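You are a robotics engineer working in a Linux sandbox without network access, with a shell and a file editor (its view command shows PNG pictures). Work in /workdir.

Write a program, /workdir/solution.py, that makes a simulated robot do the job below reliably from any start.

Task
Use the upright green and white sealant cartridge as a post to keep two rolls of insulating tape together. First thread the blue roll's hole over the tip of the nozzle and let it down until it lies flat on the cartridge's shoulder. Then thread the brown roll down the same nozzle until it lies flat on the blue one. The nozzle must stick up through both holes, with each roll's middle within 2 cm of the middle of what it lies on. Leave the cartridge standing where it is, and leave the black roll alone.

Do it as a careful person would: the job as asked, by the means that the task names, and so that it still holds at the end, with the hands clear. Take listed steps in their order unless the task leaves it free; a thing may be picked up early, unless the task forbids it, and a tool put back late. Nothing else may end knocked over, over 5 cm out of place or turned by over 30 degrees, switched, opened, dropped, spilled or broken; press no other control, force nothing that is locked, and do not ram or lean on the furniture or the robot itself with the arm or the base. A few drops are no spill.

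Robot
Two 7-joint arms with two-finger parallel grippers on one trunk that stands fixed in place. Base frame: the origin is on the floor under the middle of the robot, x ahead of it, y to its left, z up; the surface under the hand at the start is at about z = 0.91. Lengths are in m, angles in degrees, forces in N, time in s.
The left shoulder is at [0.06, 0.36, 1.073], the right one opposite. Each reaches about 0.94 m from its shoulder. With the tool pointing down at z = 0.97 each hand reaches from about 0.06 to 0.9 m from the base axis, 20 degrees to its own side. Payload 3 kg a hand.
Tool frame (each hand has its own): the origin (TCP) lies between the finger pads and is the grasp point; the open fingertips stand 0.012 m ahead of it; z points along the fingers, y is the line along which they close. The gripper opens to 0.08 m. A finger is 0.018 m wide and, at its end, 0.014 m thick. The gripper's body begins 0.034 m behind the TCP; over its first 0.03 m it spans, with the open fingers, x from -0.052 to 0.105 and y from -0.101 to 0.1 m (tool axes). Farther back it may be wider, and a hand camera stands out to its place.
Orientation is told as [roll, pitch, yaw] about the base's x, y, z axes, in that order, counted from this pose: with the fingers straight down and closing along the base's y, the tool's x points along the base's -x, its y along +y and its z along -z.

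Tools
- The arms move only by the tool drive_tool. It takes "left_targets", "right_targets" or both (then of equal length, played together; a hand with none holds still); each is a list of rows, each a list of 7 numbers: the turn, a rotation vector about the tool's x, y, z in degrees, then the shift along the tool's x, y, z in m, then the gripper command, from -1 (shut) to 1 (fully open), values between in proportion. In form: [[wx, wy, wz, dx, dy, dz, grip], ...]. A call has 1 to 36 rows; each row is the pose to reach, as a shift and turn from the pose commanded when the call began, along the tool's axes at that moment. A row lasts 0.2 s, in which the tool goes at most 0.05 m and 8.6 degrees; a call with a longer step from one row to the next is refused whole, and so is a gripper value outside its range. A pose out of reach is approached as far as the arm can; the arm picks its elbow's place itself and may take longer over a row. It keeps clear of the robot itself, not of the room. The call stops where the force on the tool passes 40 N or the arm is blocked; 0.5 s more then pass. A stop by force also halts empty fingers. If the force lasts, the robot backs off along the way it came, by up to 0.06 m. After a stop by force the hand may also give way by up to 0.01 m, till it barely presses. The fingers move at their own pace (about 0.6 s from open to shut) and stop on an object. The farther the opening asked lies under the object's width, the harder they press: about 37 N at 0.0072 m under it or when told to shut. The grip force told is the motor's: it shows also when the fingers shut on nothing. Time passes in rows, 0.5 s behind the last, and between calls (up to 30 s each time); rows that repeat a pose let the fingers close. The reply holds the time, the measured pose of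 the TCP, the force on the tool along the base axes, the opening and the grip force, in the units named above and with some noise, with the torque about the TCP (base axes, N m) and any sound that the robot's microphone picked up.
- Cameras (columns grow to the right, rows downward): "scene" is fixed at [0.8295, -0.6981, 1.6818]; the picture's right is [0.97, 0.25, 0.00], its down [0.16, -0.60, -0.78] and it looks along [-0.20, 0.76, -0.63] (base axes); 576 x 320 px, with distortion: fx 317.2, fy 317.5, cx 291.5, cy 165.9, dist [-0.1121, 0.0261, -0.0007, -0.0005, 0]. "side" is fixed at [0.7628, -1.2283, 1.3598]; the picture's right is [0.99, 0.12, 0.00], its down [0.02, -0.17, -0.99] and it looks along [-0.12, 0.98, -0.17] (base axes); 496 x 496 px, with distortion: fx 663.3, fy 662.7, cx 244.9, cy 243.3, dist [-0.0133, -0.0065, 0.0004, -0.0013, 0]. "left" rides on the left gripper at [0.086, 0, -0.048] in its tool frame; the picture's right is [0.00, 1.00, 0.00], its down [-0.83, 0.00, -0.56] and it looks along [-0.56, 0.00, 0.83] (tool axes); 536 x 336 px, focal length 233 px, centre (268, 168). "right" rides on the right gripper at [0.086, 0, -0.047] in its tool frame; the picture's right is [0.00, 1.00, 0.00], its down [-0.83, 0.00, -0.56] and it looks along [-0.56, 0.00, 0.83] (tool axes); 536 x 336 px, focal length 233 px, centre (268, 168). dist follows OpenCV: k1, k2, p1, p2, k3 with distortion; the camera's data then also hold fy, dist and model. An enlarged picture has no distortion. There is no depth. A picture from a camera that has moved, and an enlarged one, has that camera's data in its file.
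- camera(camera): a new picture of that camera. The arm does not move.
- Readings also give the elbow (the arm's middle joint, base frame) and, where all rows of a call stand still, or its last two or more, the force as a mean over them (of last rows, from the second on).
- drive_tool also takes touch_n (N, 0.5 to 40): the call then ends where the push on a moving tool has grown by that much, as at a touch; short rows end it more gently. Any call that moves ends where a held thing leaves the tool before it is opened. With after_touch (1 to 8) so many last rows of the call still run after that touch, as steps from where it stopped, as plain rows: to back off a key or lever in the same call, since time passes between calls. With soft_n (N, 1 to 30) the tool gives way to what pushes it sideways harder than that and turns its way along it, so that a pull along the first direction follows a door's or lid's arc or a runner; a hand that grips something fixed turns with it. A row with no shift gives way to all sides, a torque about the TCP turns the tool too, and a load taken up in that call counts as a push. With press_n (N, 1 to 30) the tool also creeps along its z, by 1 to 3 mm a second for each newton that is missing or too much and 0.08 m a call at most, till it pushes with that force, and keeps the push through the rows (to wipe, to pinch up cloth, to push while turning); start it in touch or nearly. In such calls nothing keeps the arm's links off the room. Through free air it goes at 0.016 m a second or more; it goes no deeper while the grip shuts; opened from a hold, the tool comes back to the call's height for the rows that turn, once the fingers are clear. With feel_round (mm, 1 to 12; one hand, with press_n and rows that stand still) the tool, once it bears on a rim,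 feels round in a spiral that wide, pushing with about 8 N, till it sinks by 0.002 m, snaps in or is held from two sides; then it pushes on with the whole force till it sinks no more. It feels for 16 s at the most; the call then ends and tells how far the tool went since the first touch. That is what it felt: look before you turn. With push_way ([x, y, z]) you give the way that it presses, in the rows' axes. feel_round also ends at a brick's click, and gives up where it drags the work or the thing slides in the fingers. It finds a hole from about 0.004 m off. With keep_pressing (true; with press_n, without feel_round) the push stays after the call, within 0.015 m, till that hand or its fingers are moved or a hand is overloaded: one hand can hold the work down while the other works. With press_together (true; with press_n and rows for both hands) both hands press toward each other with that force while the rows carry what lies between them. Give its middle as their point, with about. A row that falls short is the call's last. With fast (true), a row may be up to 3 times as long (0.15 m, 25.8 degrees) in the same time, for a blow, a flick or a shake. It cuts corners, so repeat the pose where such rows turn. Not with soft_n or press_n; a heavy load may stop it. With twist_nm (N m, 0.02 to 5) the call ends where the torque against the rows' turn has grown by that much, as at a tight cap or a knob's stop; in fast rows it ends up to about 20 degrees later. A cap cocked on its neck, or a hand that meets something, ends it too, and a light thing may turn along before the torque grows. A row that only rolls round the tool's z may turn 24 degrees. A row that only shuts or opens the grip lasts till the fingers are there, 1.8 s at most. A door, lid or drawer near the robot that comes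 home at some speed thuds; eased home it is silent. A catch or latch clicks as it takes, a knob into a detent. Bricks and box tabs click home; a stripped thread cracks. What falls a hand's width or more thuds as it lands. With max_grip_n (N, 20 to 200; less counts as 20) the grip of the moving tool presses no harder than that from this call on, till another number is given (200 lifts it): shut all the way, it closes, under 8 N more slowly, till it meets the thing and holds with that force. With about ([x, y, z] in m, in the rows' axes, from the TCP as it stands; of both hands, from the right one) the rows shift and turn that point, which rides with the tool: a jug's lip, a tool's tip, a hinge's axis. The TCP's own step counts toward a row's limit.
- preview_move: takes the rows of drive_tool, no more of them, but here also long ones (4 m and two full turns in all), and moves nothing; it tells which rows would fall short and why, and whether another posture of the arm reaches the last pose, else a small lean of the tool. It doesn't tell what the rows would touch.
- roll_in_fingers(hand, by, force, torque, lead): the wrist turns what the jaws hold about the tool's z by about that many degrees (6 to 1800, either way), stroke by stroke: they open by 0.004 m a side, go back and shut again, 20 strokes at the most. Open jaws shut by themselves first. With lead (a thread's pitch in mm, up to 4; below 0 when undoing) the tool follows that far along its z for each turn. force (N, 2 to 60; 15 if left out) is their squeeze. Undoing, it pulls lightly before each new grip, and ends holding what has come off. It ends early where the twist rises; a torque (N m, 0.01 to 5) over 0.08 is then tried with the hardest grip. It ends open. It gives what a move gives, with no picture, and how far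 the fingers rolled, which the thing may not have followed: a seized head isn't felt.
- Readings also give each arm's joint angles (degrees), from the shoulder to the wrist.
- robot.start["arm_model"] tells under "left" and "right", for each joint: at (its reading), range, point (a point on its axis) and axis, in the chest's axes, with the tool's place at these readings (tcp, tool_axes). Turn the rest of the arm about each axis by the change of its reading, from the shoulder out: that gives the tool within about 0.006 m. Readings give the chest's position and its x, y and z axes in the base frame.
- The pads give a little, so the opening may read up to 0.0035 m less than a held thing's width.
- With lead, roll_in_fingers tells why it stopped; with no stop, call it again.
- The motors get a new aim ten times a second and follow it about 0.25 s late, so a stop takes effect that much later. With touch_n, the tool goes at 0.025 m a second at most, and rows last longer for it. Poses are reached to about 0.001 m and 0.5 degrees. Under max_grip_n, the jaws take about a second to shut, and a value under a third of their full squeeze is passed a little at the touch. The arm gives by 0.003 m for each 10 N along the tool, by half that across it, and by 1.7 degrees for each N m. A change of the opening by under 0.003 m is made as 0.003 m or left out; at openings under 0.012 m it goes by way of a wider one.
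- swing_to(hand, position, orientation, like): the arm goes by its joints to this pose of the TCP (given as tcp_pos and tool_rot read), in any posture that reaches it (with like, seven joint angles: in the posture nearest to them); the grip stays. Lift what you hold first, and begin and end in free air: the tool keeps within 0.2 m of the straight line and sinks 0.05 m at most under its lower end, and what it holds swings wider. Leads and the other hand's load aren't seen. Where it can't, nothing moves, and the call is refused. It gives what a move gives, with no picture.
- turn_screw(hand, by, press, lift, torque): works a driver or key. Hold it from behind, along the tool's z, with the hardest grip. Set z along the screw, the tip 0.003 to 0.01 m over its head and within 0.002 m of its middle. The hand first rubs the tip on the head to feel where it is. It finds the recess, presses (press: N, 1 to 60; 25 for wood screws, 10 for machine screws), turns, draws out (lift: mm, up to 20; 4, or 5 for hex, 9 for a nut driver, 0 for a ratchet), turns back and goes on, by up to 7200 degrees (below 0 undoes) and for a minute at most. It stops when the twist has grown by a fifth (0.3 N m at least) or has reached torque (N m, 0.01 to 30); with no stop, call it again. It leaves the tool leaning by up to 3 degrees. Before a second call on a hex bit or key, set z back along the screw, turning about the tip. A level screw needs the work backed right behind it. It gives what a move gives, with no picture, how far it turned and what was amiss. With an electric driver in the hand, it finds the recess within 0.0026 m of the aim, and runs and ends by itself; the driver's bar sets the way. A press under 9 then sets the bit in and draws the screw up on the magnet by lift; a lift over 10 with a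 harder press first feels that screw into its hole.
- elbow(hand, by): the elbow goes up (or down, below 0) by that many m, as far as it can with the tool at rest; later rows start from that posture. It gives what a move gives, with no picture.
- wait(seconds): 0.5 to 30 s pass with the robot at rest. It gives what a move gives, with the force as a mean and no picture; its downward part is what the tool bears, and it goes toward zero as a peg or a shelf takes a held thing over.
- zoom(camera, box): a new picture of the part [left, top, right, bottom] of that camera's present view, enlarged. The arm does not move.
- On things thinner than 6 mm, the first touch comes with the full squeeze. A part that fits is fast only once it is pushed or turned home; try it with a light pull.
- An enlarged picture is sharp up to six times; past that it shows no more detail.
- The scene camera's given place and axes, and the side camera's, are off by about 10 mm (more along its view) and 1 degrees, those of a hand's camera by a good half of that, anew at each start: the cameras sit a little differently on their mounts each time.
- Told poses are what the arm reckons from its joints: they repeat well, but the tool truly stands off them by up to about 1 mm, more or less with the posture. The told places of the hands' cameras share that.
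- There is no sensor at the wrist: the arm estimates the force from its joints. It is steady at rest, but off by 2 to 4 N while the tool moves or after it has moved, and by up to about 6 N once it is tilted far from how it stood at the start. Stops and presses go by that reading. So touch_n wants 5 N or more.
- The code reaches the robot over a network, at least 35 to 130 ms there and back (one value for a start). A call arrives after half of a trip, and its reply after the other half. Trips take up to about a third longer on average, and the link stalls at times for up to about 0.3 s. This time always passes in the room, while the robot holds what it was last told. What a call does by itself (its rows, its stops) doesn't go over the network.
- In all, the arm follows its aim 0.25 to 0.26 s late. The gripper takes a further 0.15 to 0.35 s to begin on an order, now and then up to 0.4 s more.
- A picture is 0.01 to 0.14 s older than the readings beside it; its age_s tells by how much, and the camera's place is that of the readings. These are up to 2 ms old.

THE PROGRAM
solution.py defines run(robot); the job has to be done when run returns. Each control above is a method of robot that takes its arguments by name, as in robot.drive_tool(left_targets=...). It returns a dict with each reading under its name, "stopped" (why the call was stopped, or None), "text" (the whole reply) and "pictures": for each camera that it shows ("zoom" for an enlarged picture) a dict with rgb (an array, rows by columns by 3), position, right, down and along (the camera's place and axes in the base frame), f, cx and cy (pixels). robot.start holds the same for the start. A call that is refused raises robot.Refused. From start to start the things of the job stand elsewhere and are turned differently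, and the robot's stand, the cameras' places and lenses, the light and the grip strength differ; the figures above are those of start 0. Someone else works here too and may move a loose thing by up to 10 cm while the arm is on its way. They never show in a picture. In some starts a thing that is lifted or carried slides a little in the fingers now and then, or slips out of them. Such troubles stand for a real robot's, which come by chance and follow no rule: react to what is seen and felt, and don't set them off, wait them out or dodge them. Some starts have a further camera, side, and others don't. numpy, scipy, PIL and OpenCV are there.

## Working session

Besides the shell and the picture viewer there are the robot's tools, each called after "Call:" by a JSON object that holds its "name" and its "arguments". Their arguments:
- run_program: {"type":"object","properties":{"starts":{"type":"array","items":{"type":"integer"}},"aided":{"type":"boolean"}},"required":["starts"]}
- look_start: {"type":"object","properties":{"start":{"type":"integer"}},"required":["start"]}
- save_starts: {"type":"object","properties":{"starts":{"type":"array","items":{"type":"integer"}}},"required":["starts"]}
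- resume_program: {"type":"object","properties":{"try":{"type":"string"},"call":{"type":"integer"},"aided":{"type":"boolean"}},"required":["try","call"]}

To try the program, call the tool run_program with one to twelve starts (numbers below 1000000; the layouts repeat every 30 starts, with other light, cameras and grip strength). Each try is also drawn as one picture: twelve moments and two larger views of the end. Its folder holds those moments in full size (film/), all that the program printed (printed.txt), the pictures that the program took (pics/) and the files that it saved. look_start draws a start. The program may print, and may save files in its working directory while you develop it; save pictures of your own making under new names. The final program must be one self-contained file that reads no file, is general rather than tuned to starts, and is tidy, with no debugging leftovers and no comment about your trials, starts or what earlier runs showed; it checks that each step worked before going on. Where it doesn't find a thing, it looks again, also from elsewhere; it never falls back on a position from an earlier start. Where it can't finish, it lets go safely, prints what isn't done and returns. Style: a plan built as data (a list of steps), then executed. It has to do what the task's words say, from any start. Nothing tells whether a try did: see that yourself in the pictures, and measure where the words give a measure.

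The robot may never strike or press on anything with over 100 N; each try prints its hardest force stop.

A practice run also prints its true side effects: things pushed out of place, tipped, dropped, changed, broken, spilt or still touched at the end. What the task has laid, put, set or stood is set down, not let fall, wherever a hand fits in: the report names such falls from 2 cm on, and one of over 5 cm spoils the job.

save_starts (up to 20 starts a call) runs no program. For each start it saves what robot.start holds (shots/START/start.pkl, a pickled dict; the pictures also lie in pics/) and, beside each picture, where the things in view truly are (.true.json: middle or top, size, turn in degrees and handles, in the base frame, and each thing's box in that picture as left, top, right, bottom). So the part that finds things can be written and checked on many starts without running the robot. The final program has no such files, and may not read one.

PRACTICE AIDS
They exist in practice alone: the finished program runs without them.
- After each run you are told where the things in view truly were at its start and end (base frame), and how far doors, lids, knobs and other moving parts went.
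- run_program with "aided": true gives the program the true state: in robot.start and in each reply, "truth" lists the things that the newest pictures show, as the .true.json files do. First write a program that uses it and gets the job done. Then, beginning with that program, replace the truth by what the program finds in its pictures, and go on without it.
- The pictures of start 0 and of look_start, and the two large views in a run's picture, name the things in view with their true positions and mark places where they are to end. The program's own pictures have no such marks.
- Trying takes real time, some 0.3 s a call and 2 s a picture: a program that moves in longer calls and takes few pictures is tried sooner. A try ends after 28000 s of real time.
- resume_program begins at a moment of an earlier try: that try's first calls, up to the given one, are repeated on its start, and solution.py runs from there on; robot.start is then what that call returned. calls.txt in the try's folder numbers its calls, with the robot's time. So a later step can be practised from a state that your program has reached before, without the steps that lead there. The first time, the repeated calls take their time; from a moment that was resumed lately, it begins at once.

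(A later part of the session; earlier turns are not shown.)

```bash
cd /workdir && cat src/p2_plan.py
```

```text
# ---------------------------------------------------------------------------------------- planning moves

TRANSIT_CLEARANCE, SWING_DRIFT = 0.035, 0.015
CARRY_HEIGHT, RESEAT_LIFT = 0.035, 0.012
THREADING_TILTS, OTHER_TILTS = (42, 47, 52, 56), (-33, -28, -14, 0, 15, 30)
EASY_COST, RELAY_COST = 19, 7
by_cost = attrgetter("cost")


def ahead_of(axes):
    """The level direction in which the fingers point; it fades out as they come to point straight down."""
    level = axes[..., 2] * [1, 1, 0]
    return level / np.maximum(np.linalg.norm(level, axis=-1, keepdims=True), 0.6)


# A place of the hand near a roll's: so far back, up and to the left, and leaning and turned by so many degrees.
Stop = namedtuple("Stop", "back rise lean side turn", defaults=[0.0] * 5)


def offset(axes, back, rise, side):
    ahead = ahead_of(axes)
    return rise[..., None] * UP - back[..., None] * ahead + side[..., None] * np.cross(UP, ahead)


class Hold(namedtuple("Hold", "tilt middle")):
    """A roll in the fingers: the tool's tilt at which it is level, and its middle in tool axes."""

    @classmethod
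    def deepest(cls, tilt):
        """The hold on a lying roll, as deep as the fingertips and the hand's underside allow."""
        sine, cosine = np.sin(np.radians(tilt)), np.cos(np.radians(tilt))
        height = max(0.012 * cosine + 0.009 * abs(sine) + 0.001, 0.052 * sine - 0.047 * cosine + 0.0025)
        return cls(tilt, np.array([0.003 * sine, 0, ROLL_H / 2 - height]) @ aim(tilt))

    def sag(self):
        """How far the roll's middle hangs below the TCP; the less, the more of the pads is on the roll."""
        return -(aim(self.tilt) @ self.middle)[2]

    def roll(self, position, axes):
        return Roll(position + axes @ self.middle, axes @ aim(self.tilt)[2])

    def tool_pose(self, middle, frames, stops):
        """The tool's pose at a stop from the one that has the roll at this middle and frame."""
        back, rise, lean, side, turn = np.transpose(stops)
        axes = about_z(turn) @ frames @ aim(self.tilt + lean)
        return middle + offset(axes, back, rise, side) - axes @ self.middle, axes


class Space(namedtuple("Space", "arm scene other_arm handled reserve opening", defaults=[WIDEST])):
    """The free space of one arm among the furniture, the things, the other arm and the trunk.

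    The roll that is being handled is no obstacle. Plans keep a reserve, which corrections on the way may use up.
    """

    def clearance(self, joints, drift=0.0):
        """The least gap between the arm and anything else for each posture, if the links may drift so far."""
        scene, (middles, radii) = self.scene, self.arm.balls(joints.reshape(-1, 7), self.opening)
        ball = np.arange(len(radii))
        x, y, z = middles.transpose(2, 0, 1)
        u, v, _ = scene.corner.local(middles).transpose(2, 0, 1)

        def outside(*overshoots):
            return np.sqrt(sum(np.maximum(overshoot, 0) ** 2 for overshoot in overshoots))

        def to_post(at, radius, top):
            return outside(np.hypot(x - at[0], y - at[1]) - radius, z - top)

        def to_roll(middle, up):
            return to_post(middle, ROLL_R, middle[2] + half_height(up))

        to_counter = outside(-u, z - COUNTER_Z)
        skimming = (ball >= FIRST_HAND_BALL + len(BODY_BALLS)) & (to_counter > radii - 0.002)
        working = (ball >= len(radii) - 2 * len(FINGER_BALLS)) & bool(self.handled)
        to_mount = outside(np.hypot(x - RIGHT_SHOULDER[0], np.abs(y) + RIGHT_SHOULDER[1]), z - RIGHT_SHOULDER[2])
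        gaps = [outside(-u, -v, v - PANEL_THICKNESS), COUNTER_DEPTH - u, to_counter + 0.02 * skimming,
                outside(-u, v + TRAY_FROM_PANEL, z - TRAY_Z), outside(-u - 0.1, 0.55 - v), z - 0.8,
                np.hypot(x + 0.14, y) - 0.08, np.where(ball >= FIRST_FOREARM_BALL, to_mount - 0.13, 1),
                to_post(scene.cartridge, TUBE_R, SHOULDER_Z), to_post(scene.cartridge, NOZZLE_R / 2, TIP_Z)]
        gaps += [to_roll(*roll) for colour, roll in scene.rolls.items() if colour != self.handled]
        gaps += [np.where(working, 1, to_roll(*roll)) for roll in scene.threaded.values()]
        if self.other_arm is not None:
            others, other_radii = self.other_arm
            gaps.append((cdist(middles.reshape(-1, 3), others[0]) - other_radii - 0.02).min(1).reshape(x.shape))
        return (np.min(gaps, 0) - radii - drift * (ball < FIRST_HAND_BALL)).min(1).reshape(joints.shape[:-1])

    def strain(self, paths):
        """A cost for each path: small gaps, joints near their ends and a stretched elbow; inf if unusable."""
        gap = self.clearance(paths).min(1)
        spare = np.degrees(np.minimum(paths - JOINT_LOW, JOINT_HIGH - paths).min((1, 2)))
        bend = np.degrees(paths[..., 3].min(1))
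        cost = (4 * np.exp(-np.maximum(gap, -0.01) / 0.002) + 8 * np.maximum(1 - gap / 0.02, 0) ** 2
                + np.maximum(1 - gap / 0.06, 0) + 6 * np.maximum((62 - bend) / 27, 0) ** 2
                + 8 * np.exp(-np.maximum(spare, 0) / 4) + 4 * np.maximum(1 - spare / 22, 0) ** 2)
        least_gap, least_spare, least_bend = (0.001, 4, 33) if self.reserve else (-0.002, 0, 30)
        usable = (gap > least_gap) & (spare > least_spare) & (bend > least_bend)
        return np.where(usable, cost, np.inf)

    def swing_strain(self, postures, joints):
        """A cost for swinging from the present joints to each of these postures."""
        return (0.5 * np.linalg.norm(postures - joints, axis=1) + 3 * oddness(postures)
                + 4 * np.maximum(1 - self.clearance(postures, SWING_DRIFT) / TRANSIT_CLEARANCE, 0) ** 2)

    def trace(self, joints, poses):
        """The postures in which straight moves from these through tool poses end, and the cost of each path."""
        path, missed = [joints[:, None]], False
        for position, axes in poses:
            tcp, tool_axes = self.arm.tool(path[-1][:, -1])
            turn = Rotation.from_matrix(axes @ tool_axes.transpose(0, 2, 1)).magnitude()
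            steps = int(max(np.linalg.norm(position - tcp, axis=1).max() / 0.025, turn.max() / 0.12)) + 2
            leg, miss = self.arm.follow(path[-1][:, -1], position, axes, steps)
            path.append(leg)
            missed = missed | (miss > 0.001)
        path = np.concatenate(path, 1)
        travel = np.abs(np.diff(path, axis=1)).max(2).sum(1)
        return path[:, -1], np.where(missed, np.inf, self.strain(path[:, 1:]) + travel)

    def escape(self, joints, wished):
        """The tool's pose after the best straight move into free air, near a wished (back, rise)."""
        position, axes = self.arm.tool(joints)
        moves = np.mgrid[-0.04:0.13:0.04, 0.015:0.2:0.04, -0.08:0.09:0.04].reshape(3, -1).T
        goals = position + offset(axes, *moves.T)
        paths, miss = self.arm.follow(np.tile(joints, (len(moves), 1)), goals, axes, 12)
        gaps, spare = self.clearance(paths), np.minimum(paths - JOINT_LOW, JOINT_HIGH - paths).min((1, 2))
        cost = (np.maximum(min(self.clearance(joints), 0.02) - gaps.min(1), 0) * 1000 + miss * 1000
                + np.maximum(TRANSIT_CLEARANCE - gaps[:, -1], 0) * 200 + np.maximum(0.1 - spare, 0) * 50
                + np.linalg.norm(moves - [*wished, 0], axis=1) * 20)
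        return goals[cost.argmin()], axes[0]

    def route(self, start, goal):
        """Postures whose straight joint-space links lead clear of everything to the goal, or None."""
        ends = np.array([start, goal])
        end_gaps, random = self.clearance(ends, SWING_DRIFT), np.random.default_rng(0)

        def passable(a, b, wanted):
            """The postures from a toward b up to the first that comes too near something."""
            line = np.linspace(a, b, int(np.abs(b - a).max() / 0.035) + 2)
            needed = np.minimum((end_gaps - 0.002 + 0.06 * cdist(line, ends)).min(1), wanted)
            good = (self.clearance(line, SWING_DRIFT) >= needed) & (oddness(line) <= oddness(ends).max() + 0.1)
            return line if good.all() else line[:good.argmin()]

        def linked(a, b, wanted):
            return np.allclose(passable(a, b, wanted)[-1:].sum(0), b)

        def grow(tree, target, wanted):
            nearest = min(tree, key=lambda branch: np.abs(branch[-1] - target).sum())
            line = passable(nearest[-1], target, wanted)
            if len(line) < 2:
                return None
            tree.append(nearest + [line[-1]])
            return tree[-1]

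        for wanted in (TRANSIT_CLEARANCE, TRANSIT_CLEARANCE / 2):
            if linked(start, goal, wanted):
                return [goal]
            trees, routes = ([[start]], [[goal]]), []
            for attempt in range(500):
                target = start + random.random() * (goal - start) + random.normal(0, 0.25 + attempt / 500, 7)
                side = attempt % 2
                one = grow(trees[side], np.clip(target, JOINT_LOW + 0.25, JOINT_HIGH - 0.25), wanted)
                two = one and grow(trees[1 - side], one[-1], wanted)
                if two and np.allclose(one[-1], two[-1]):
                    chain_of_postures = (one + two[-2::-1])[::1 - 2 * side]
                    routes.append(shortened(chain_of_postures, lambda a, b: linked(a, b, wanted)))
                    if len(routes) == 5:
                        break
            if routes:
                return min(routes, key=lambda r: np.linalg.norm(np.diff(r, axis=0), axis=1).sum())[1:]
        return None


def oddness(joints):
    """How far a posture leans back or hangs its elbow out; a swing lands true only where this is small."""
    degrees = np.degrees(joints)
    return np.maximum(-42 - degrees[..., 1], 0) / 10 + np.maximum(np.abs(degrees[..., 2]) - 70, 0) / 15


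def shortened(postures, linked):
    """A route without the postures that can be skipped."""
    kept, index = [postures[0]], 0
    while index < len(postures) - 1:
        index = next((k for k in range(len(postures) - 1, index + 1, -1) if linked(kept[-1], postures[k])),
                     index + 1)
        kept.append(postures[index])
    return kept


# ------------------------------------------------------------------------------- planning a roll's transfer
# A transfer is a chain of straight moves through stops. Up to LIFT they count from where the roll lies,
# from FOOT on from where it is to go. Each choice of stops comes with a cost.

ENTRY, HOVER, NEAR, GRASP, LIFT, FOOT, TOP, OVER_TIP, LAID = *range(8), -1
COUNTER_APPROACHES = [(0, [Stop(0.1, 0.24), Stop(0.04, 0.08), Stop(0.012, 0.028)]),
                      (1, [Stop(0.02, 0.24), Stop(0.01, 0.08), Stop(0, 0.028)]),
                      (2, [Stop(0.04, 0.12), Stop(0.02, 0.07), Stop(0, 0.028)])]
POST_APPROACHES = [(0, [Stop(0.125, 0.09), Stop(0.06, 0.05), Stop(0.015, 0.025)]),
                   (2, [Stop(0.06, 0.1, 10), Stop(0.03, 0.06, 5), Stop(0.015, 0.025)])]
CROOKED_APPROACHES = [(4, [Stop(*np.multiply(share, (back, rise, 0, side, turn))) for share in (1, 0.45)]
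                       + [Stop(0, 0.028)])
                      for back in (-0.04, 0.01, 0.06) for rise in (0.13, 0.22) for side in (-0.08, -0.03, 0.03, 0.08)
                      for turn in (-15, 0, 15)]


def threading_choices(seat):
    """The ways over the nozzle's tip, and the places beside the cartridge from which the roll rises there.

    At the limit of reach the roll passes the tip leaning back, lower and a little short of the axis.
    """
    tip, low = TIP_Z + ROLL_H / 2 - seat[2], COUNTER_Z + ROLL_H / 2 + CARRY_HEIGHT - seat[2]
    tops = [(0, 0.016, 0), (0.003, 0.011, 9), (0.006, 0.006, 17), (0.008, 0.003, 22)]
    return ([(lean / 6, [Stop(0.075, tip + over, lean), Stop(short, tip + over, lean)]) for short, over, lean in tops],
            [(30 * (extra + back - 0.09), [Stop(back, low + extra)])
             for back in (0.09, 0.15) for extra in (0, 0.06, 0.14, 0.24)])


class Paths(namedtuple("Paths", "cost joints frames stops")):
    """Transfers that are traced backward from their end, many at once; joints is the earliest posture so far."""

    @classmethod
    def holding(cls, space, hold, roll, shortfalls=(0,)):
        """The postures in which the hand has this hold on a roll, or stops so far short; finer ones if few."""
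        frames = roll.frames()
        frames = frames[(frames @ aim(hold.tilt))[:, 2, 2] < -0.1]
        stops = np.tile([Stop(short) for short in shortfalls], (len(frames), 1))
        frames = np.repeat(frames, len(shortfalls), 0)
        for step in (4, 1):
            joints, pose = space.arm.postures(*hold.tool_pose(roll.middle, frames, stops), step)
            cost = space.strain(joints[:, None]) + oddness(joints) if len(joints) else np.zeros(0)
            if not 0 < np.isfinite(cost).sum() < 60:
                break
        return cls(cost + 1200 * stops[pose, 0], joints, frames[pose, None], stops[pose, None])

    def some(self, index):
        return Paths(*(column[index] for column in self))

    def best(self, count, grain=0.3):
        """The cheapest usable ones from all headings, without those whose posture is nearly that of a cheaper one."""
        order = np.argsort(self.cost)[:np.isfinite(self.cost).sum()]
        _, first = np.unique(np.round(self.joints[order] / grain), axis=0, return_index=True)
        paths = self.some(order[np.sort(first)])
        sector = np.arctan2(paths.frames[:, 0, 1, 0], paths.frames[:, 0, 0, 0]) // 0.5
        rank = np.cumsum(sector[:, None] == np.unique(sector), 0)[sector[:, None] == np.unique(sector)]
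        return paths.some(np.argsort(paths.cost + 40 * rank / count)[:count])

    def preceded(self, space, hold, middle, choices):
        """Each path with each choice of earlier stops."""
        if not len(self.cost):
            return self
        path, choice = np.divmod(np.arange(len(self.cost) * len(choices)), len(choices))
        paths, (price, stops) = self.some(path), (np.array(column, float)[choice] for column in zip(*choices))
        joints, cost = space.trace(paths.joints, [hold.tool_pose(middle, paths.frames[:, 0], stop)
                                                  for stop in stops.transpose(1, 0, 2)[::-1]])
        return Paths(paths.cost + cost + price, joints, paths.frames, np.concatenate([stops, paths.stops], 1))


class Transfer(namedtuple("Transfer", "cost hand hold entry middles frames stops")):
    """How a hand takes a roll from one middle to another, beginning with a swing to the entry posture."""

    def pose(self, stop):
        site = int(stop >= FOOT or stop == LAID)
        return self.hold.tool_pose(self.middles[site], self.frames[site], self.stops[stop])

    def threads(self):
        return Roll(self.middles[1], UP).on_post()

    def starting_at(self, roll):
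        """The same transfer for a roll that lies a little differently."""
        old = self.frames[0][:, 2]
        frame = tipped(old, roll.up * np.copysign(1, roll.up @ old)) @ self.frames[0]
        return self._replace(middles=(roll.middle, self.middles[1]), frames=[frame, self.frames[1]])

    def adjusted(self, space, joints, stop):
        """The transfer at the best nearby headings for its rest, from these joints to this stop and on; or None."""
        turns = np.arange(-12, 13, 3)
        turns = np.array([(pick, lay) for pick in (turns if HOVER <= stop <= NEAR else [0]) for lay in turns])
        trials = self._replace(frames=[frame @ about_z(turn) for frame, turn in zip(self.frames, turns.T)])
        joints, cost = np.tile(joints, (len(turns), 1)), 0.1 * np.abs(turns).sum(1)
        for index in range(stop % len(self.stops), len(self.stops)):
            joints, strain = space._replace(opening=NARROW if index > GRASP else WIDEST).trace(
                joints, [trials.pose(index)])
            cost = cost + strain
        best = cost.argmin()
        return self._replace(frames=[frames[best] for frames in trials.frames]) if np.isfinite(cost[best]) else None


def cheapest(transfers):
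    return min(filter(None, transfers), key=by_cost, default=None)


def carry_cost(scene, start, feet):
    """A cost for carrying a roll straight from a start to each foot: past the cartridge, and over the counter."""
    line = np.linspace(np.broadcast_to(start, feet.shape), feet, 24, axis=1)
    gap, (u, v, _) = apart(line, scene.cartridge).min(1), scene.corner.local(feet).T
    brushes = gap < min(ROLL_R + TUBE_R + 0.015, apart(start, scene.cartridge) - 0.001)
    overhang = np.maximum(0.07 - u, 0) + np.maximum(0.05 - TRAY_FROM_PANEL - v, 0)
    return np.where(brushes & (start[2] < LABEL_Z[2]), np.inf, 3 * apart(start, feet) + 60 * overhang)


class Planner(namedtuple("Planner", "space joints shunned hold")):
    """Plans transfers with one hold for an arm that stands at these joints, away from entries that failed."""

    def least_cost(self, paths):
        return paths.cost.min(initial=np.inf) + 1000 * self.hold.sag()

    def arrivals(self, from_post):
        """The best paths from the foot of the way to the seat on the cartridge."""
        space, seat = self.space._replace(opening=NARROW), self.space.scene.seat()
        paths = Paths.holding(space, self.hold, Roll(seat, UP), (0, 0.003)).best(200, 0.08)
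        for choices in [[(0, [Stop(0, RESEAT_LIFT)])]] if from_post else threading_choices(seat):
            paths = paths.preceded(space, self.hold, seat, choices).best(60)
        return paths

    def entries(self, roll, grasps):
        """The best paths from free air that lead to these grasps."""
        space, hold = self.space, self.hold
        paths = grasps.preceded(space, hold, roll.middle, POST_APPROACHES if roll.on_post() else COUNTER_APPROACHES)
        if not np.isfinite(paths.cost).any():
            paths = grasps.best(15, 0.1).preceded(space, hold, roll.middle, CROOKED_APPROACHES)
        paths = paths.best(120, 0.01)
        if not len(paths.cost):
            return paths
        cost = paths.cost + space.swing_strain(paths.joints, self.joints) + 1000 * hold.sag()
        for entry in self.shunned:
            cost += 3 * np.maximum(1 - np.linalg.norm(paths.joints - entry, axis=1) / 0.6, 0)
        return paths._replace(cost=cost)

    def threading(self, roll, arrivals):
        """The best transfer of a roll that ends in one of these arrivals, or None."""
        space, hold = self.space, self.hold
        grasps = Paths.holding(space, hold, roll).best(400, 0.12) if len(arrivals.cost) else arrivals
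        if not len(grasps.cost):
            return None
        feet = hold.roll(*space.arm.tool(arrivals.joints)).middle
        arrivals = arrivals._replace(cost=arrivals.cost + carry_cost(space.scene, roll.middle, feet))
        promise = arrivals.cost[:, None] + grasps.cost + 2 * cdist(arrivals.joints, grasps.joints)
        promise += 0.25 * promise.argsort(1).argsort(1)
        arrival, grasp = np.unravel_index(np.argsort(promise, None)[:240], promise.shape)
        paths = arrivals.some(arrival)
        paths = paths._replace(frames=np.concatenate([grasps.frames[grasp], paths.frames], 1))
        lift = Stop(0, RESEAT_LIFT if roll.on_post() else CARRY_HEIGHT)
        paths = self.entries(roll, paths.preceded(space, hold, roll.middle, [(0, [Stop(), lift])]).best(40, 0.15))
        return cheapest(Transfer(cost, space.arm.hand, hold, entry, (roll.middle, space.scene.seat()), frames, stops)
                        for cost, entry, frames, stops in zip(*paths))

    def shiftings(self, roll, entries, spots):
        """For each spot on the counter, the best transfer of a roll there from one of these entries, or None."""
        turns = np.arange(-60, 61, 15)
        entry, turn = np.divmod(np.arange(len(entries.cost) * len(turns)), len(turns))
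        cost, joints, frames, stops = entries.some(entry)
        frames = np.stack([frames[:, 0], about_z(turns[turn]) @ tipped(frames[:, 0, :, 2], UP) @ frames[:, 0]])
        onward = np.tile([Stop(0, CARRY_HEIGHT), Stop(0, CARRY_HEIGHT), Stop()], (len(entry), 1, 1))
        stops = np.concatenate([stops, onward], 1).transpose(1, 0, 2)
        trials = Transfer(cost, self.space.arm.hand, self.hold, joints, (roll.middle, None), frames, stops)
        lifted, taking = self.space.trace(joints, map(trials.pose, range(HOVER, FOOT)))
        for spot in spots:
            trials = trials._replace(middles=(roll.middle, spot))
            _, carrying = self.space.trace(lifted, map(trials.pose, (FOOT, LAID)))
            total = cost + np.maximum(taking, carrying) / 2 + carry_cost(self.space.scene, roll.middle, spot[None])
            k = total.argmin()
            best = trials._replace(cost=total[k], entry=joints[k], frames=frames[:, k], stops=stops[:, k])
            yield best if np.isfinite(best.cost) else None


def free_spots(scene, colour):
    """Free places on the counter for a roll, on a spiral out from where it lies."""
    angle, distance = 2.4 * np.arange(200), np.geomspace(0.035, 0.33, 200)
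    x, y, _ = scene.rolls[colour].middle
    spots = np.column_stack([x + distance * np.cos(angle), y + distance * np.sin(angle),
                             np.full(200, COUNTER_Z + ROLL_H / 2)])
    return spots[(scene.room(spots, colour) > 0.015) & (scene.corner.local(spots)[:, 0] > 0.05)]


def plan_pass(planners, scene, colour):
    """The best transfer of a roll: onto the nozzle or, where it lies awkwardly, to a better place first."""
    roll = scene.rolls[colour]
    ways = [(planner, planner.arrivals(roll.on_post())) for planner in planners if planner.hold.tilt in THREADING_TILTS]

    def threading(source):
        return cheapest(planner.threading(source, arrivals) for planner, arrivals in ways)

    def takings(source):
        """The entries for the few holds that suit a roll best."""
        grasps = sorted(((planner, Paths.holding(planner.space, planner.hold, source)) for planner in planners),
                        key=lambda pair: Planner.least_cost(*pair))
        return [(planner, planner.entries(source, paths.best(40, 0.1)).best(20, 0.1)) for planner, paths in grasps[:4]]

    def outlook(source):
        """The cost of threading a roll from there or, failing that, of shifting it once more."""
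        direct = threading(source)
        return direct.cost if direct else 3 * RELAY_COST + min(Planner.least_cost(*pair) for pair in takings(source))

    best = threading(roll)
    limit = best.cost - RELAY_COST if best else np.inf
    good_enough = max(EASY_COST, min(Planner.least_cost(*way) for way in ways) + RELAY_COST)
    if roll.on_post() or limit <= good_enough:
        return best
    spots = free_spots(scene, colour)
    shifts = [planner.shiftings(roll, entries, spots) for planner, entries in takings(roll) if len(entries.cost)]
    for shift in filter(None, map(cheapest, zip(*shifts))):
        if shift.cost < limit:
            cost = np.hypot(shift.cost, outlook(Roll(shift.middles[1], UP)))
            best, limit = (shift, cost) if cost < limit else (best, limit)
        good_enough += 0.15
        if limit <= good_enough:
            break
    return best


def plan_lookout(space, point, joints):
    """The best posture from which the hand's camera looks down on a point, or None."""
    poses = Hold.deepest(45).tool_pose(point, about_z(HEADINGS[::4]), Stop(0.1, 0.22))
    postures, _ = space.arm.postures(*poses, step=8)
    if not len(postures):
        return None
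    cost = space.strain(postures[:, None]) + 2 * space.swing_strain(postures, joints)
    return postures[cost.argmin()] if np.isfinite(cost.min()) else None
```

```bash
cd /workdir && cat src/p3_vision.py
```

```text
# ------------------------------------------------------------------------------------------------ seeing

# Weights of the logarithmic red, green and blue.
LIGHT, GREEN, BLUE, TAN = np.array([[1 / 3] * 3, [-0.5, 1, -0.5], [-1, 0, 1], [0.7, 0.5, -0.2]])
ROLL_HUES = {"blue": np.array([-0.6, -0.6, 0.9]), "brown": np.array([0.9, -0.7, -0.5]), "black": -0.9 * LIGHT}

Fit = namedtuple("Fit", "values share")
LEAST_SHARE = 0.5
by_share = attrgetter("share")


class View:
    """A picture in logarithmic colours, with the camera that took it and the hand that carries the camera."""

    def __init__(self, picture, tool=None, mount=np.zeros(6)):
        self.log = cv2.GaussianBlur(np.log(picture["rgb"].astype(np.float32) + 16), (0, 0), 0.7)
        told_axes = np.array([picture[key] for key in ("right", "down", "along")], float).T
        self.eye = picture["position"] + told_axes @ mount[:3]
        self.axes = told_axes @ turned(mount[3:])
        self.focal = np.array([picture["f"], picture.get("fy", picture["f"])])
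        self.centre = np.array([picture["cx"], picture["cy"]]) - 0.5
        self.dist = picture.get("dist")
        self.tool, self.cartridge, self.screening_rolls = tool, None, []

    def project(self, points):
        local = (points - self.eye) @ self.axes
        ahead = local[..., 2:] > 0.01
        xy = local[..., :2] / np.where(ahead, local[..., 2:], 1)
        if self.dist is not None:
            k1, k2, p1, p2, k3 = self.dist
            r2, cross = dot(xy, xy), 2 * xy[..., :1] * xy[..., 1:]
            ahead = ahead & (r2 < 2)
            xy = xy * (1 + r2 * (k1 + r2 * (k2 + r2 * k3))) + cross * [p1, p2] + (r2 + 2 * xy ** 2) * [p2, p1]
        return np.where(ahead, xy * self.focal + self.centre, -1e3)

    def inside(self, pixels):
        return ((pixels > 2) & (pixels < np.array(self.log.shape[1::-1]) - 3)).all(-1)

    def colours(self, pixels):
        flat = np.clip(pixels, -1e3, 1e4).reshape(-1, 2).astype(np.float32)
        padded = np.resize(flat, (-(-len(flat) // 256), 256, 2))
        values = cv2.remap(self.log, padded, None, cv2.INTER_LINEAR, borderMode=cv2.BORDER_REPLICATE)
        return values.reshape(-1, 3)[:len(flat)].reshape(*pixels.shape[:-1], 3)

    def sample(self, points):
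        """The colours at these points of the room; nan outside the picture."""
        pixels = self.project(points)
        return np.where(self.inside(pixels)[..., None], self.colours(pixels), np.nan)

    def normals(self, points, tangent, side):
        """The pixels of points on edges, and the direction across each edge toward its side."""
        pixels = self.project(points)
        normal = unit(self.project(points + 1e-4 * tangent) - pixels)[:, ::-1] * [1, -1]
        return pixels, normal * np.sign(dot(self.project(points + 1e-4 * side) - pixels, normal))

    def sees(self, points):
        """Which points lie in the picture, and not behind a roll, the cartridge or the camera's own fingers."""
        seen = self.inside(self.project(points))
        for middle, up in self.screening_rolls:
            for level in (-ROLL_H / 2, 0, ROLL_H / 2):
                share = ((middle - self.eye) @ up + level) / np.minimum((points - self.eye) @ up, -1e-6)
                hit = self.eye + share[..., None] * (points - self.eye)
                radius = np.linalg.norm(np.cross(hit - middle, up), axis=-1)
                seen &= ~((share > 0) & (share < 1) & (radius > HOLE_R - 0.001) & (radius < ROLL_R + 0.002))
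        if self.cartridge is not None:
            rays = (points - self.eye)[..., None, :] * np.linspace(0.3, 0.98, 70)[:, None] + self.eye
            within = np.linalg.norm((rays - self.cartridge)[..., :2], axis=-1) < TUBE_R - 0.003
            seen &= ~(within & (rays[..., 2] < SHOULDER_Z - 0.005)).any(-1)
        if self.tool is not None:
            position, axes, width = self.tool
            eye, local = (self.eye - position) @ axes, (points - position) @ axes
            for x in (0.0105, 0.0, -0.0105):
                share = (x - eye[0]) / np.minimum(local[..., 0] - eye[0], -1e-6)
                hit = eye + share[..., None] * (local - eye)
                aside, z = np.abs(hit[..., 1]) - width / 2, hit[..., 2]
                thickness = 0.0155 + np.clip(-0.006 - z, 0, 0.016)
                seen &= ~((share < 1) & (z < 0.0135) & (aside > -0.001) & (aside < thickness))
        return seen


class Outline:
    """Points on a thing's edges: each has a tangent, a side, and the change of colour toward that side."""

    def __init__(self):
        self.parts = []

    def add(self, points, tangent, side, change, shown=True, thin_line=False):
        count = len(points)
        self.parts.append([points] + [np.broadcast_to(v, (count, 3)) for v in (tangent, side, change)]
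                          + [np.broadcast_to(v, count) for v in (shown, thin_line)])
        return self

    def edge(self, start, end, count, side, change, shown=True):
        return self.add(np.linspace(start, end, count), unit(np.subtract(end, start)), side, change, shown)

    def arrays(self):
        return [np.concatenate(column) for column in zip(*self.parts)]


def fit_outline(view, outline_of, guess, spread, reaches, faintest=0.06):
    """Moves a model's values until its outline lies on the picture's edges, sought so many pixels far.

    Gives the values, and the share of the outline in view that lies on an edge.
    """
    guess, spread = np.array(guess, float), np.array(spread, float)
    values, share = guess, 0.0
    for reach in reaches:
        *columns, shown, thin_line = outline_of(values).arrays()
        use = shown & view.sees(columns[0])
        if use.sum() < 28:
            return Fit(values, 0.0)
        points, tangent, side, change = (column[use] for column in columns)
        pixels, normal = view.normals(points, tangent, side)
        steps = np.arange(-reach - 2, reach + 2.1, 0.5)
        profile = (view.colours(pixels[:, None] + steps[:, None] * normal[:, None]) * change[:, None]).sum(-1)
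        flanks = profile[:, :-8], profile[:, 8:]
        ridge = profile[:, 4:-4] - np.maximum(*flanks) / 2 - sum(flanks) / 4
        response = np.where(thin_line[use, None], ridge, profile[:, 6:-2] - profile[:, 2:-6])
        steps = steps[4:-4]
        peak = (response * np.exp(-0.5 * (steps / reach) ** 2))[:, 1:-1].argmax(1) + 1
        before, top, after = (response[np.arange(len(peak)), peak + k] for k in (-1, 0, 1))
        between = 0.25 * (after - before) / np.maximum(2 * top - before - after, 1e-6)
        offset, strength = steps[peak] + np.clip(between, -0.5, 0.5), np.clip(top / faintest - 0.5, 0, 1)
        slope = np.hstack([dot(view.project(outline_of(values + nudge).arrays()[0][use]) - pixels, normal)
                           for nudge in 0.01 * np.diag(spread)]) / 0.01
        move = np.zeros(len(values))
        for scale in np.geomspace(reach, max(0.5, reach / 6), 6):
            weighted = slope.T * strength / (1 + ((offset - slope @ move) / scale) ** 2) ** 2 / 2
            move = np.linalg.solve(weighted @ slope + np.eye(len(values)),
                                   weighted @ offset + (guess - values) / spread)
        values = values + move * spread
        share = float(np.mean((np.abs(offset - slope @ move) < 1.2) & (top > faintest)))
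    return Fit(values, share)


def pad_outline(width):
    """The edges of the two dark finger pads as the hand's camera sees them, in tool axes."""
    half, thick, root, back, tip = 0.00875, 0.0094, 0.0087, -0.0055, 0.0097
    outline = Outline()
    for s in (1, -1):
        y = s * width / 2
        (outline
         .edge((half, y + s * thick, back + 0.001), (half, y + s * thick, tip - 0.002), 12, (0, s, 0), LIGHT)
         .edge((half - 0.003, y + s * root, back), (0.002 - half, y + s * root, back), 10, (0, s, 0), LIGHT)
         .edge((half - 0.0003, y + s * 0.001, tip), (half - 0.0003, y + s * 0.008, tip), 8, (0, 0, 1), LIGHT)
         .edge((-half, y + s * 0.001, back), (-half, y + s * 0.007, back), 8, (0, 0, -1), LIGHT)
         .edge((-half, y, back + 0.0005), (-half, y, back + 0.005), 5, (0, -s, 0), LIGHT))
    return outline


def fit_mount(picture, tool, guess=None):
    """How a hand's camera truly sits, as shift and turn in its own axes, from where it shows the pads."""
    view, (position, axes, width) = View(picture), tool
    points, tangent, side, change, _, _ = pad_outline(width).arrays()
    points, tangent, side = position + points @ axes.T, tangent @ axes.T, side @ axes.T
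    if guess is None:
        shifts = np.mgrid[-12:13, -12:13, -22:23:2].reshape(3, -1).T / 1000
        pixels, normal = view.project(points - (shifts @ view.axes.T)[:, None]), view.normals(points, tangent, side)[1]
        contrast = (view.colours(pixels + 2.5 * normal) - view.colours(pixels - 2.5 * normal)) @ LIGHT
        guess = shifts[np.clip(contrast, -0.2, 0.7).sum(1).argmax()]

    def outline_of(values):
        local = ((points - view.eye) @ view.axes - values[:3]) @ turned([0, 0, values[3]])
        return Outline().add(view.eye + local @ view.axes.T, tangent, side, change)

    values, share = fit_outline(view, outline_of, [*guess[:3], 0], [0.005, 0.005, 0.005, 0.008], (6, 4, 3, 2), 0.12)
    return Fit(np.insert(values, 3, [0, 0]), share)


def search_corner(views, near):
    """The corner whose panel, back wall and tray edges best match the pictures, round a point on the counter."""
    cell, best, found = 0.008, -np.inf, None
    u, v = np.mgrid[-0.72:0.72:cell, -0.8:0.6:cell]

    def edge(grid, axis, length, full, middle):
        step = np.nan_to_num(np.roll(grid, -1, axis) - np.roll(grid, 1, axis))
        run = uniform_filter1d(np.clip(step / full, -1, 1), round(length / cell), 1 - axis)
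        return np.roll(maximum_filter1d(run, 3, axis), [-round(m / cell) for m in middle], (0, 1))

    for yaw in np.radians(np.arange(-72, 73, 3)):
        points, score = Corner(*near[:2], yaw).place(u, v), 0
        for view in views:
            colours = view.sample(points)
            light, blue = colours @ LIGHT, colours @ BLUE
            score = (score + 2 * edge(-light, 1, COUNTER_DEPTH, 0.3, (COUNTER_DEPTH / 2, 0))
                     + edge(light, 0, TRAY_FROM_PANEL, 0.2, (COUNTER_DEPTH, -TRAY_FROM_PANEL / 2))
                     + edge(-blue, 1, 0.48, 0.15, ((TRAY_FRONT + TRAY_BACK) / 2, -TRAY_FROM_PANEL))
                     + edge(blue, 0, 0.4, 0.15, (TRAY_FRONT, -TRAY_FROM_PANEL - 0.2)))
        score[(u > 0.02) | (u < -COUNTER_DEPTH) | (v < 0) | (v > 0.55)] = -np.inf
        if score.max() > best:
            best, found = score.max(), Corner(*points.reshape(-1, 3)[score.argmax(), :2], yaw)
    return found


def fit_corner(view, corner, first=False):
    """The corner's pose from the feet of the panel and the back wall; at first also from the coarser edges."""
    facing, rim, tray = corner.local(view.eye)[1] < -0.02, COUNTER_Z + 0.002, -TRAY_FROM_PANEL

    def outline_of(pose):
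        at, (u, v, _) = Corner(*pose).place, Corner(*pose).axes.T
        return (Outline()
                .edge(at(0.02, -PANEL_SEAM), at(COUNTER_DEPTH - 0.02, -PANEL_SEAM), 110, -v, LIGHT, facing)
                .edge(at(COUNTER_DEPTH, -0.02), at(COUNTER_DEPTH, -0.45), 80, u, LIGHT, facing)
                .edge(at(0, 0, COUNTER_Z + 0.02), at(0, 0, COUNTER_Z + 0.4), 30, -u, LIGHT, facing and first)
                .edge(at(TRAY_FRONT + 0.02, tray, rim), at(TRAY_BACK - 0.02, tray, rim), 40, -v, BLUE, first)
                .edge(at(TRAY_FRONT, tray - 0.03, rim), at(TRAY_FRONT, tray - 0.3, rim), 20, u, BLUE, first)
                .edge(at(TRAY_BACK, tray - 0.03, rim), at(TRAY_BACK, tray - 0.3, rim), 20, -u, BLUE, first))

    spread, reaches = ((0.015, 0.015, 0.03), (7, 5, 3, 2)) if first else ((0.003, 0.003, 0.003), (7, 4, 2))
    return fit_outline(view, outline_of, corner.pose, spread, reaches)


def search_cartridge(views, near=(0.6, 0), reach=(0.55, 1), step=0.008):
    """The foot's place at which the pictures best show the green label between white, and how well they do."""
    x, y = (np.arange(middle - half, middle + half, step) for middle, half in zip(near, reach))
    feet = np.stack(np.meshgrid(x, y, 0.0), -1).reshape(-1, 1, 3)
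    label = np.linspace(LABEL_Z[2] + 0.012, LABEL_Z[3] - 0.012, 6)[:, None] * UP
    white = np.array([LABEL_Z[1:3].mean(), LABEL_Z[2] - 0.012, LABEL_Z[3] + 0.012])[:, None] * UP
    score = 0
    for view in views:
        toward = unit((view.eye - feet) * [1, 1, 0])
        front, aside = feet + TUBE_R * toward, 1.7 * TUBE_R * np.cross(UP, toward)
        on, band, plain, left, right = (
            np.clip(np.nan_to_num(view.sample(points) @ GREEN) / 0.3 - 0.5, 0, 1).mean(1)
            for points in (front + label, front + LABEL_Z[:2].mean() * UP, front + white,
                           feet + aside + label, feet - aside + label))
        score = score + np.maximum(on + 0.3 * band - plain - (left + right) / 2, 0)
    return Fit(feet[score.argmax(), 0, :2], score.max())


def fit_cartridge(view, guess):
    """The place of the cartridge's foot from the edges of its green label and band."""
    ring = circle(72)

    def outline_of(values):
        foot, radius, outline = np.append(values[:2], 0), values[2], Outline()
        gap = max(apart(view.eye, foot), ROLL_R)
        toward, cosine = (view.eye - foot) * [1, 1, 0] / gap, radius / gap
        for low, high, count in ((*LABEL_Z[:2], 5), (*LABEL_Z[2:], 24)):
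            for s in (1, -1):
                out = cosine * toward + s * np.sqrt(1 - cosine ** 2) * np.cross(UP, toward)
                flank = foot + radius * out
                outline.edge(flank + (low + 0.003) * UP, flank + (high - 0.003) * UP, count, -out, GREEN)
        for z, green_side in zip(LABEL_Z[1:], (-UP, UP, -UP)):
            outline.add(foot + TUBE_R * ring + z * UP, np.cross(UP, ring), green_side, GREEN,
                        ring @ toward > cosine + 0.2)
        return outline

    values, share = fit_outline(view, outline_of, [*guess[:2], TUBE_R], (0.01, 0.01, 0.001), (20, 12, 7, 4, 2))
    return Fit(values[:2], share)


def fit_nozzle(view, guess):
    """The place of the cartridge from above, by the light foot of its nozzle on the shaded shoulder."""
    ring = circle(60)

    def outline_of(xy):
        foot = np.append(xy, NOZZLE_FOOT_Z)
        behind_cone = ring @ (foot - view.eye) > 0.6 * NOZZLE_R * (view.eye - foot)[2] / (TIP_Z - NOZZLE_FOOT_Z)
        return Outline().add(foot + NOZZLE_R * ring, np.cross(UP, ring), -ring, LIGHT, ~behind_cone)

    starts = guess[:2] + np.mgrid[-8:9, -8:9].reshape(2, -1).T / 1000
    inner, outer = (view.sample(np.insert(starts, 2, NOZZLE_FOOT_Z, 1)[:, None] + (NOZZLE_R + d) * circle(16)) @ LIGHT
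                    for d in (-0.0015, 0.0015))
    start = starts[np.clip(np.nan_to_num(inner - outer), -0.3, 0.3).sum(1).argmax()]
    return fit_outline(view, outline_of, start, (0.003, 0.003), (3, 2))


def roll_outline(view, roll, colour):
    """A roll's outer edges and the thin light line of its core."""
    (middle, up), hue = roll, ROLL_HUES[colour]
    ring, sight = circle(48) @ tipped(UP, up).T, view.eye - middle
    tangent, top, bottom = np.cross(up, ring), middle + ROLL_H / 2 * up, middle - ROLL_H / 2 * up
    facing = ring @ sight > ROLL_R
    return (Outline()
            .add(top + RIM_R * ring, tangent, -ring - 0.3 * up, hue, ~facing | (sight @ up < ROLL_H / 2))
            .add(bottom + RIM_R * ring, tangent, 0.3 * up - ring, hue, facing)
            .add(top + CORE_R * ring, tangent, ring, TAN, unit(sight) @ up > 0.3, thin_line=True))


def fit_roll(view, guess, colour, resting=False):
    """A roll's pose near a guess. One that rests keeps its height and tilt."""
    up = guess.up * (1 if guess.up @ (view.eye - guess.middle) > 0 else -1)

    def roll_of(values):
        return Roll(values[:3], turned(values[3:]) @ up)

    spread = np.array([0.006, 0.006, 0.004, 0.12, 0.12, 0.12]) * ([1, 1, 1e-4, 1e-4, 1e-4, 1] if resting else 1)
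    values, share = fit_outline(view, lambda values: roll_outline(view, roll_of(values), colour),
                                [*guess.middle, 0, 0, 0], spread, (9, 6, 3, 2))
    return Fit(roll_of(values), share)


def roll_contrast(view, middles, up):
    """The colours round a roll's face less that of its surroundings, for each of these middles."""
    axes, facing = tipped(UP, up).T, np.clip(2 * dot(unit(view.eye - middles), up), -1, 1)
    faces = (middles + ROLL_H / 2 * facing * up)[..., None, :]
    face = view.sample(faces + np.concatenate([radius * circle(10) for radius in (0.0235, 0.03)]) @ axes)
    around = view.sample(faces + 0.054 * circle(12) @ axes)
    order = np.argsort(-(around @ LIGHT), -1)[..., 3:5, None]
    return np.nan_to_num(face - np.take_along_axis(around, order, -2).mean(-2, keepdims=True))


def roll_colour(contrast):
    """The colour that a roll's contrast with the counter stands for, or None."""
    light, green, blue = (np.median(contrast, 0) @ weights for weights in (LIGHT, GREEN, BLUE))
    if not (light < -0.2 and green < 0.08):
        return None
    return "blue" if blue > 0.25 else "brown" if blue < -0.135 else "black"


def counter_grid(corner, step):
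    return corner.place(*np.mgrid[0:COUNTER_DEPTH - 0.005:step, -0.8:-0.005:step], COUNTER_Z + ROLL_H / 2)


def find_lying_rolls(view, corner):
    """The rolls that a picture shows lying on the counter, as a fit for each colour."""
    grid, found = counter_grid(corner, 0.005), {}
    contrast = roll_contrast(view, grid, UP)
    score = np.clip(np.maximum(-contrast @ LIGHT, contrast @ ROLL_HUES["blue"]) / 0.5, -0.3, 1).mean(-1)
    score += 0.1 * np.clip(-contrast @ LIGHT, 0, 1).mean(-1)
    peaks = (score == maximum_filter(score, 9)) & (score > 0.35)
    for index in np.argsort(-score[peaks])[:10]:
        colour = roll_colour(contrast[peaks][index])
        if colour is not None:
            fit = fit_roll(view, Roll(grid[peaks][index], UP), colour, resting=True)
            if fit.share > max(LEAST_SHARE, found[colour].share if colour in found else 0):
                found[colour] = fit
    return found


def counter_colour(view, corner):
    """The colour of the lighter part of the counter in a picture; nan if that shows none of it."""
    points = corner.place(*np.mgrid[0.01:0.6:0.012, -0.43:-0.005:0.012].reshape(2, -1))
    colours = view.sample(points[view.sees(points)])
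    if not len(colours):
        return np.full(3, np.nan)
    return np.median(colours[colours @ LIGHT >= np.median(colours @ LIGHT)], 0)


def likeness(view, points, colour, counter):
    """From 0 to 1, how much the picture has a roll's colour at these points, against the counter's."""
    contrast = np.nan_to_num(view.sample(points) - counter)
    light, green, blue = (contrast @ weights for weights in (LIGHT, GREEN, BLUE))
    if colour == "blue":
        return np.clip(blue / 0.25 - 0.8, 0, 1) * np.clip(-green / 0.06, 0, 1)
    return np.clip(-(blue + green) / 0.15 - 0.7, 0, 1) * np.clip(-light / 0.3, 0, 1)


def silhouette_match(view, middles, up, colour, counter):
    """For a roll at each middle, how much more of its colour is within its silhouette than just outside."""
    sight = unit(view.eye - middles)[..., None, :]
    outward = unit(np.cross(sight, circle(12) @ view.axes.T))
    cosine = np.minimum(np.abs(dot(outward, up)), 1)
    reach = ROLL_R * np.sqrt(1 - cosine ** 2) + ROLL_H / 2 * cosine
    ring = 0.0265 * circle(12) @ tipped(UP, up).T + ROLL_H / 2 * np.clip(2 * dot(sight, up), -1, 1) * up
    inner, outer = likeness(view, middles[..., None, :] + np.stack([ring, (reach + 0.005) * outward]), colour, counter)
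    return inner.mean(-1) - outer.mean(-1)


def follow_roll(view, guess, colour, scene):
    """A roll's pose near a guess. On the counter it lies or stands, unless it clearly leans on something."""
    fit = fit_roll(view, guess, colour)
    if not fit.values.on_post():
        middle, up = fit.values
        up = UP if fit.values.tilt() < 45 else unit(up * [1, 1, 0])
        rest = fit_roll(view, Roll(np.append(middle[:2], COUNTER_Z + half_height(up)), up), colour, resting=True)
        if rest.share > fit.share - 0.12 or scene.room(middle, colour) > 0.003:
            fit = rest
    match = silhouette_match(view, *fit.values, colour, counter_colour(view, scene.corner))
    return fit if match > 0.35 else fit._replace(share=0)


def search_roll(view, colour, scene):
    """The best fit of a roll in any pose: on the counter, on another roll, against something or on the nozzle."""
    leans = [(0, 1), (20, 8), (45, 10), (68, 16), (90, 16)]
    ups = np.concatenate([np.sin(np.radians(lean)) * circle(count) + np.cos(np.radians(lean)) * UP
                          for lean, count in leans])
    grid, counter = counter_grid(scene.corner, 0.006).reshape(-1, 3), counter_colour(view, scene.corner)
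    near = likeness(view, grid[:, None] + 0.012 * UP + 0.02 * circle(8), colour, counter).mean(1)
    grid = grid[np.argsort(-near)[:600]]
    post = scene.seat() + np.mgrid[-12:13:4, -12:13:4, 0:17:8].reshape(3, -1).T / 1000
    guesses = []
    for up in ups:
        lifts = [0, ROLL_H] if up[2] == 1 else [half_height(up) - ROLL_H / 2]
        middles = np.concatenate([grid + lift * UP for lift in lifts] + [post] * int(up[2] > 0.5))
        match = silhouette_match(view, middles, up, colour, counter)
        guesses.append(Fit(Roll(middles[match.argmax()], up), match.max()))
    guesses = sorted(guesses, key=by_share)[-6:]
    return max((follow_roll(view, guess, colour, scene) if match > 0.3 else Fit(guess, 0)
                for guess, match in guesses[::-1]), key=by_share)


def fit_hold(view, hold, colour):
    """How the roll sits in the fingers of the camera's own hand."""

    def outline_of(values):
        return roll_outline(view, Hold(values[3], values[:3]).roll(*view.tool[:2]), colour)

    values, share = fit_outline(view, outline_of, [*hold.middle, hold.tilt], (0.004, 0.001, 0.004, 5), (14, 8, 4, 2))
    return Fit(Hold(values[3], values[:3]), share)
```

```bash
cd /workdir && cat src/p4_rig.py
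```

```text
# ------------------------------------------------------------------------------------- working the robot

TOLD_AXES = np.diag([-1.0, 1.0, -1.0])
SQUEEZE, HELD_WIDTH = 0.056, 0.0665
TOUCH_N = 10


class Setback(Exception):
    """A step did not work."""


class Rig:
    """The robot's controls in terms of poses (position, axes), postures (radians) and openings."""

    def __init__(self, robot):
        self.robot, self.readings = robot, dict(robot.start)
        self.arms = {hand: Arm(hand) for hand in HANDS}
        self.openings = dict.fromkeys(HANDS, WIDEST)
        self.mounts = defaultdict(list)

    def call(self, control, **arguments):
        reply = getattr(self.robot, control)(**arguments)
        self.readings.update(reply)
        return reply

    def pose(self, hand):
        turn = Rotation.from_euler("xyz", self.readings[hand + "_tool_rot"], degrees=True)
        return np.array(self.readings[hand + "_tcp_pos"]), turn.as_matrix() @ TOLD_AXES

    def joints(self, hand):
        return np.radians(self.readings[hand + "_joint angles"])

    def width(self, hand):
        return self.readings[hand + "_width"]

    def holds_roll(self, hand):
        return abs(self.width(hand) - HELD_WIDTH) < 0.004

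    def view(self, camera):
        """A new picture. A hand's camera is calibrated on its first few that show the open fingers."""
        picture, mounts = self.call("camera", camera=camera)["pictures"][camera], self.mounts[camera]
        tool = (*self.pose(camera), self.width(camera)) if camera in HANDS else None
        if tool and self.openings[camera] == WIDEST and len(mounts) < 7:
            mount, share = fit_mount(picture, tool, mounts[-1] if len(mounts) > 1 else None)
            if share > 0.6:
                mounts.append(mount)
        return View(picture, tool, np.median(mounts, 0) if mounts else np.zeros(6))

    def drive(self, hand, moves, **options):
        rows = [[*map(float, move), 2 * self.openings[hand] / WIDEST - 1] for move in moves]
        return self.call("drive_tool", **{hand + "_targets": rows}, **options)

    def miss(self, hand, pose):
        return np.linalg.norm(self.pose(hand)[0] - pose[0])

    def glide(self, hand, pose, pace=0.025, **options):
        """Moves the tool straight to a pose, easing in and out, and tells whether it got there unstopped."""
        position, axes = self.pose(hand)
        turn, shift = Rotation.from_matrix(axes.T @ pose[1]).as_rotvec(degrees=True), (pose[0] - position) @ axes
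        count = min(int(max(np.linalg.norm(shift) / pace, np.linalg.norm(turn) / 5.5, 1)) + 1, 36)
        time = np.arange(1, count + 1) / count
        reply = self.drive(hand, np.outer(time ** 2 * (3 - 2 * time), [*turn, *shift]), **options)
        return not reply["stopped"] and self.miss(hand, pose) < 0.004

    def feel(self, hand, pose, margin=0.004):
        """Feels its way to within a margin of a pose. The force is only estimated, so a touch has to repeat."""
        miss, loaded = np.inf, self.holds_roll(hand)
        while True:
            self.glide(hand, pose, pace=0.004, touch_n=TOUCH_N)
            before, miss = miss, self.miss(hand, pose)
            if miss < margin or miss > before - 0.003 or loaded != self.holds_roll(hand):
                return miss < margin

    def grip(self, hand, opening):
        self.openings[hand] = opening
        self.drive(hand, np.zeros((2, 6)))

    def swing(self, hand, posture):
        """Moves the joints straight to a posture, or part of the way where the robot refuses the whole."""
        for share in (1, 0.5, 0.25):
            target = self.joints(hand) + share * (posture - self.joints(hand))
            position, axes = (part[0] for part in self.arms[hand].tool(target))
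            orientation = Rotation.from_matrix(axes @ TOLD_AXES).as_euler("xyz", degrees=True)
            try:
                reply = self.call("swing_to", hand=hand, position=position.tolist(),
                                  orientation=orientation.tolist(), like=np.degrees(target).tolist())
            except self.robot.Refused:
                continue
            if reply["stopped"]:
                raise Setback(f"the {hand} arm was stopped on its way")
            return share == 1
        raise Setback(f"the {hand} arm found no way")
```

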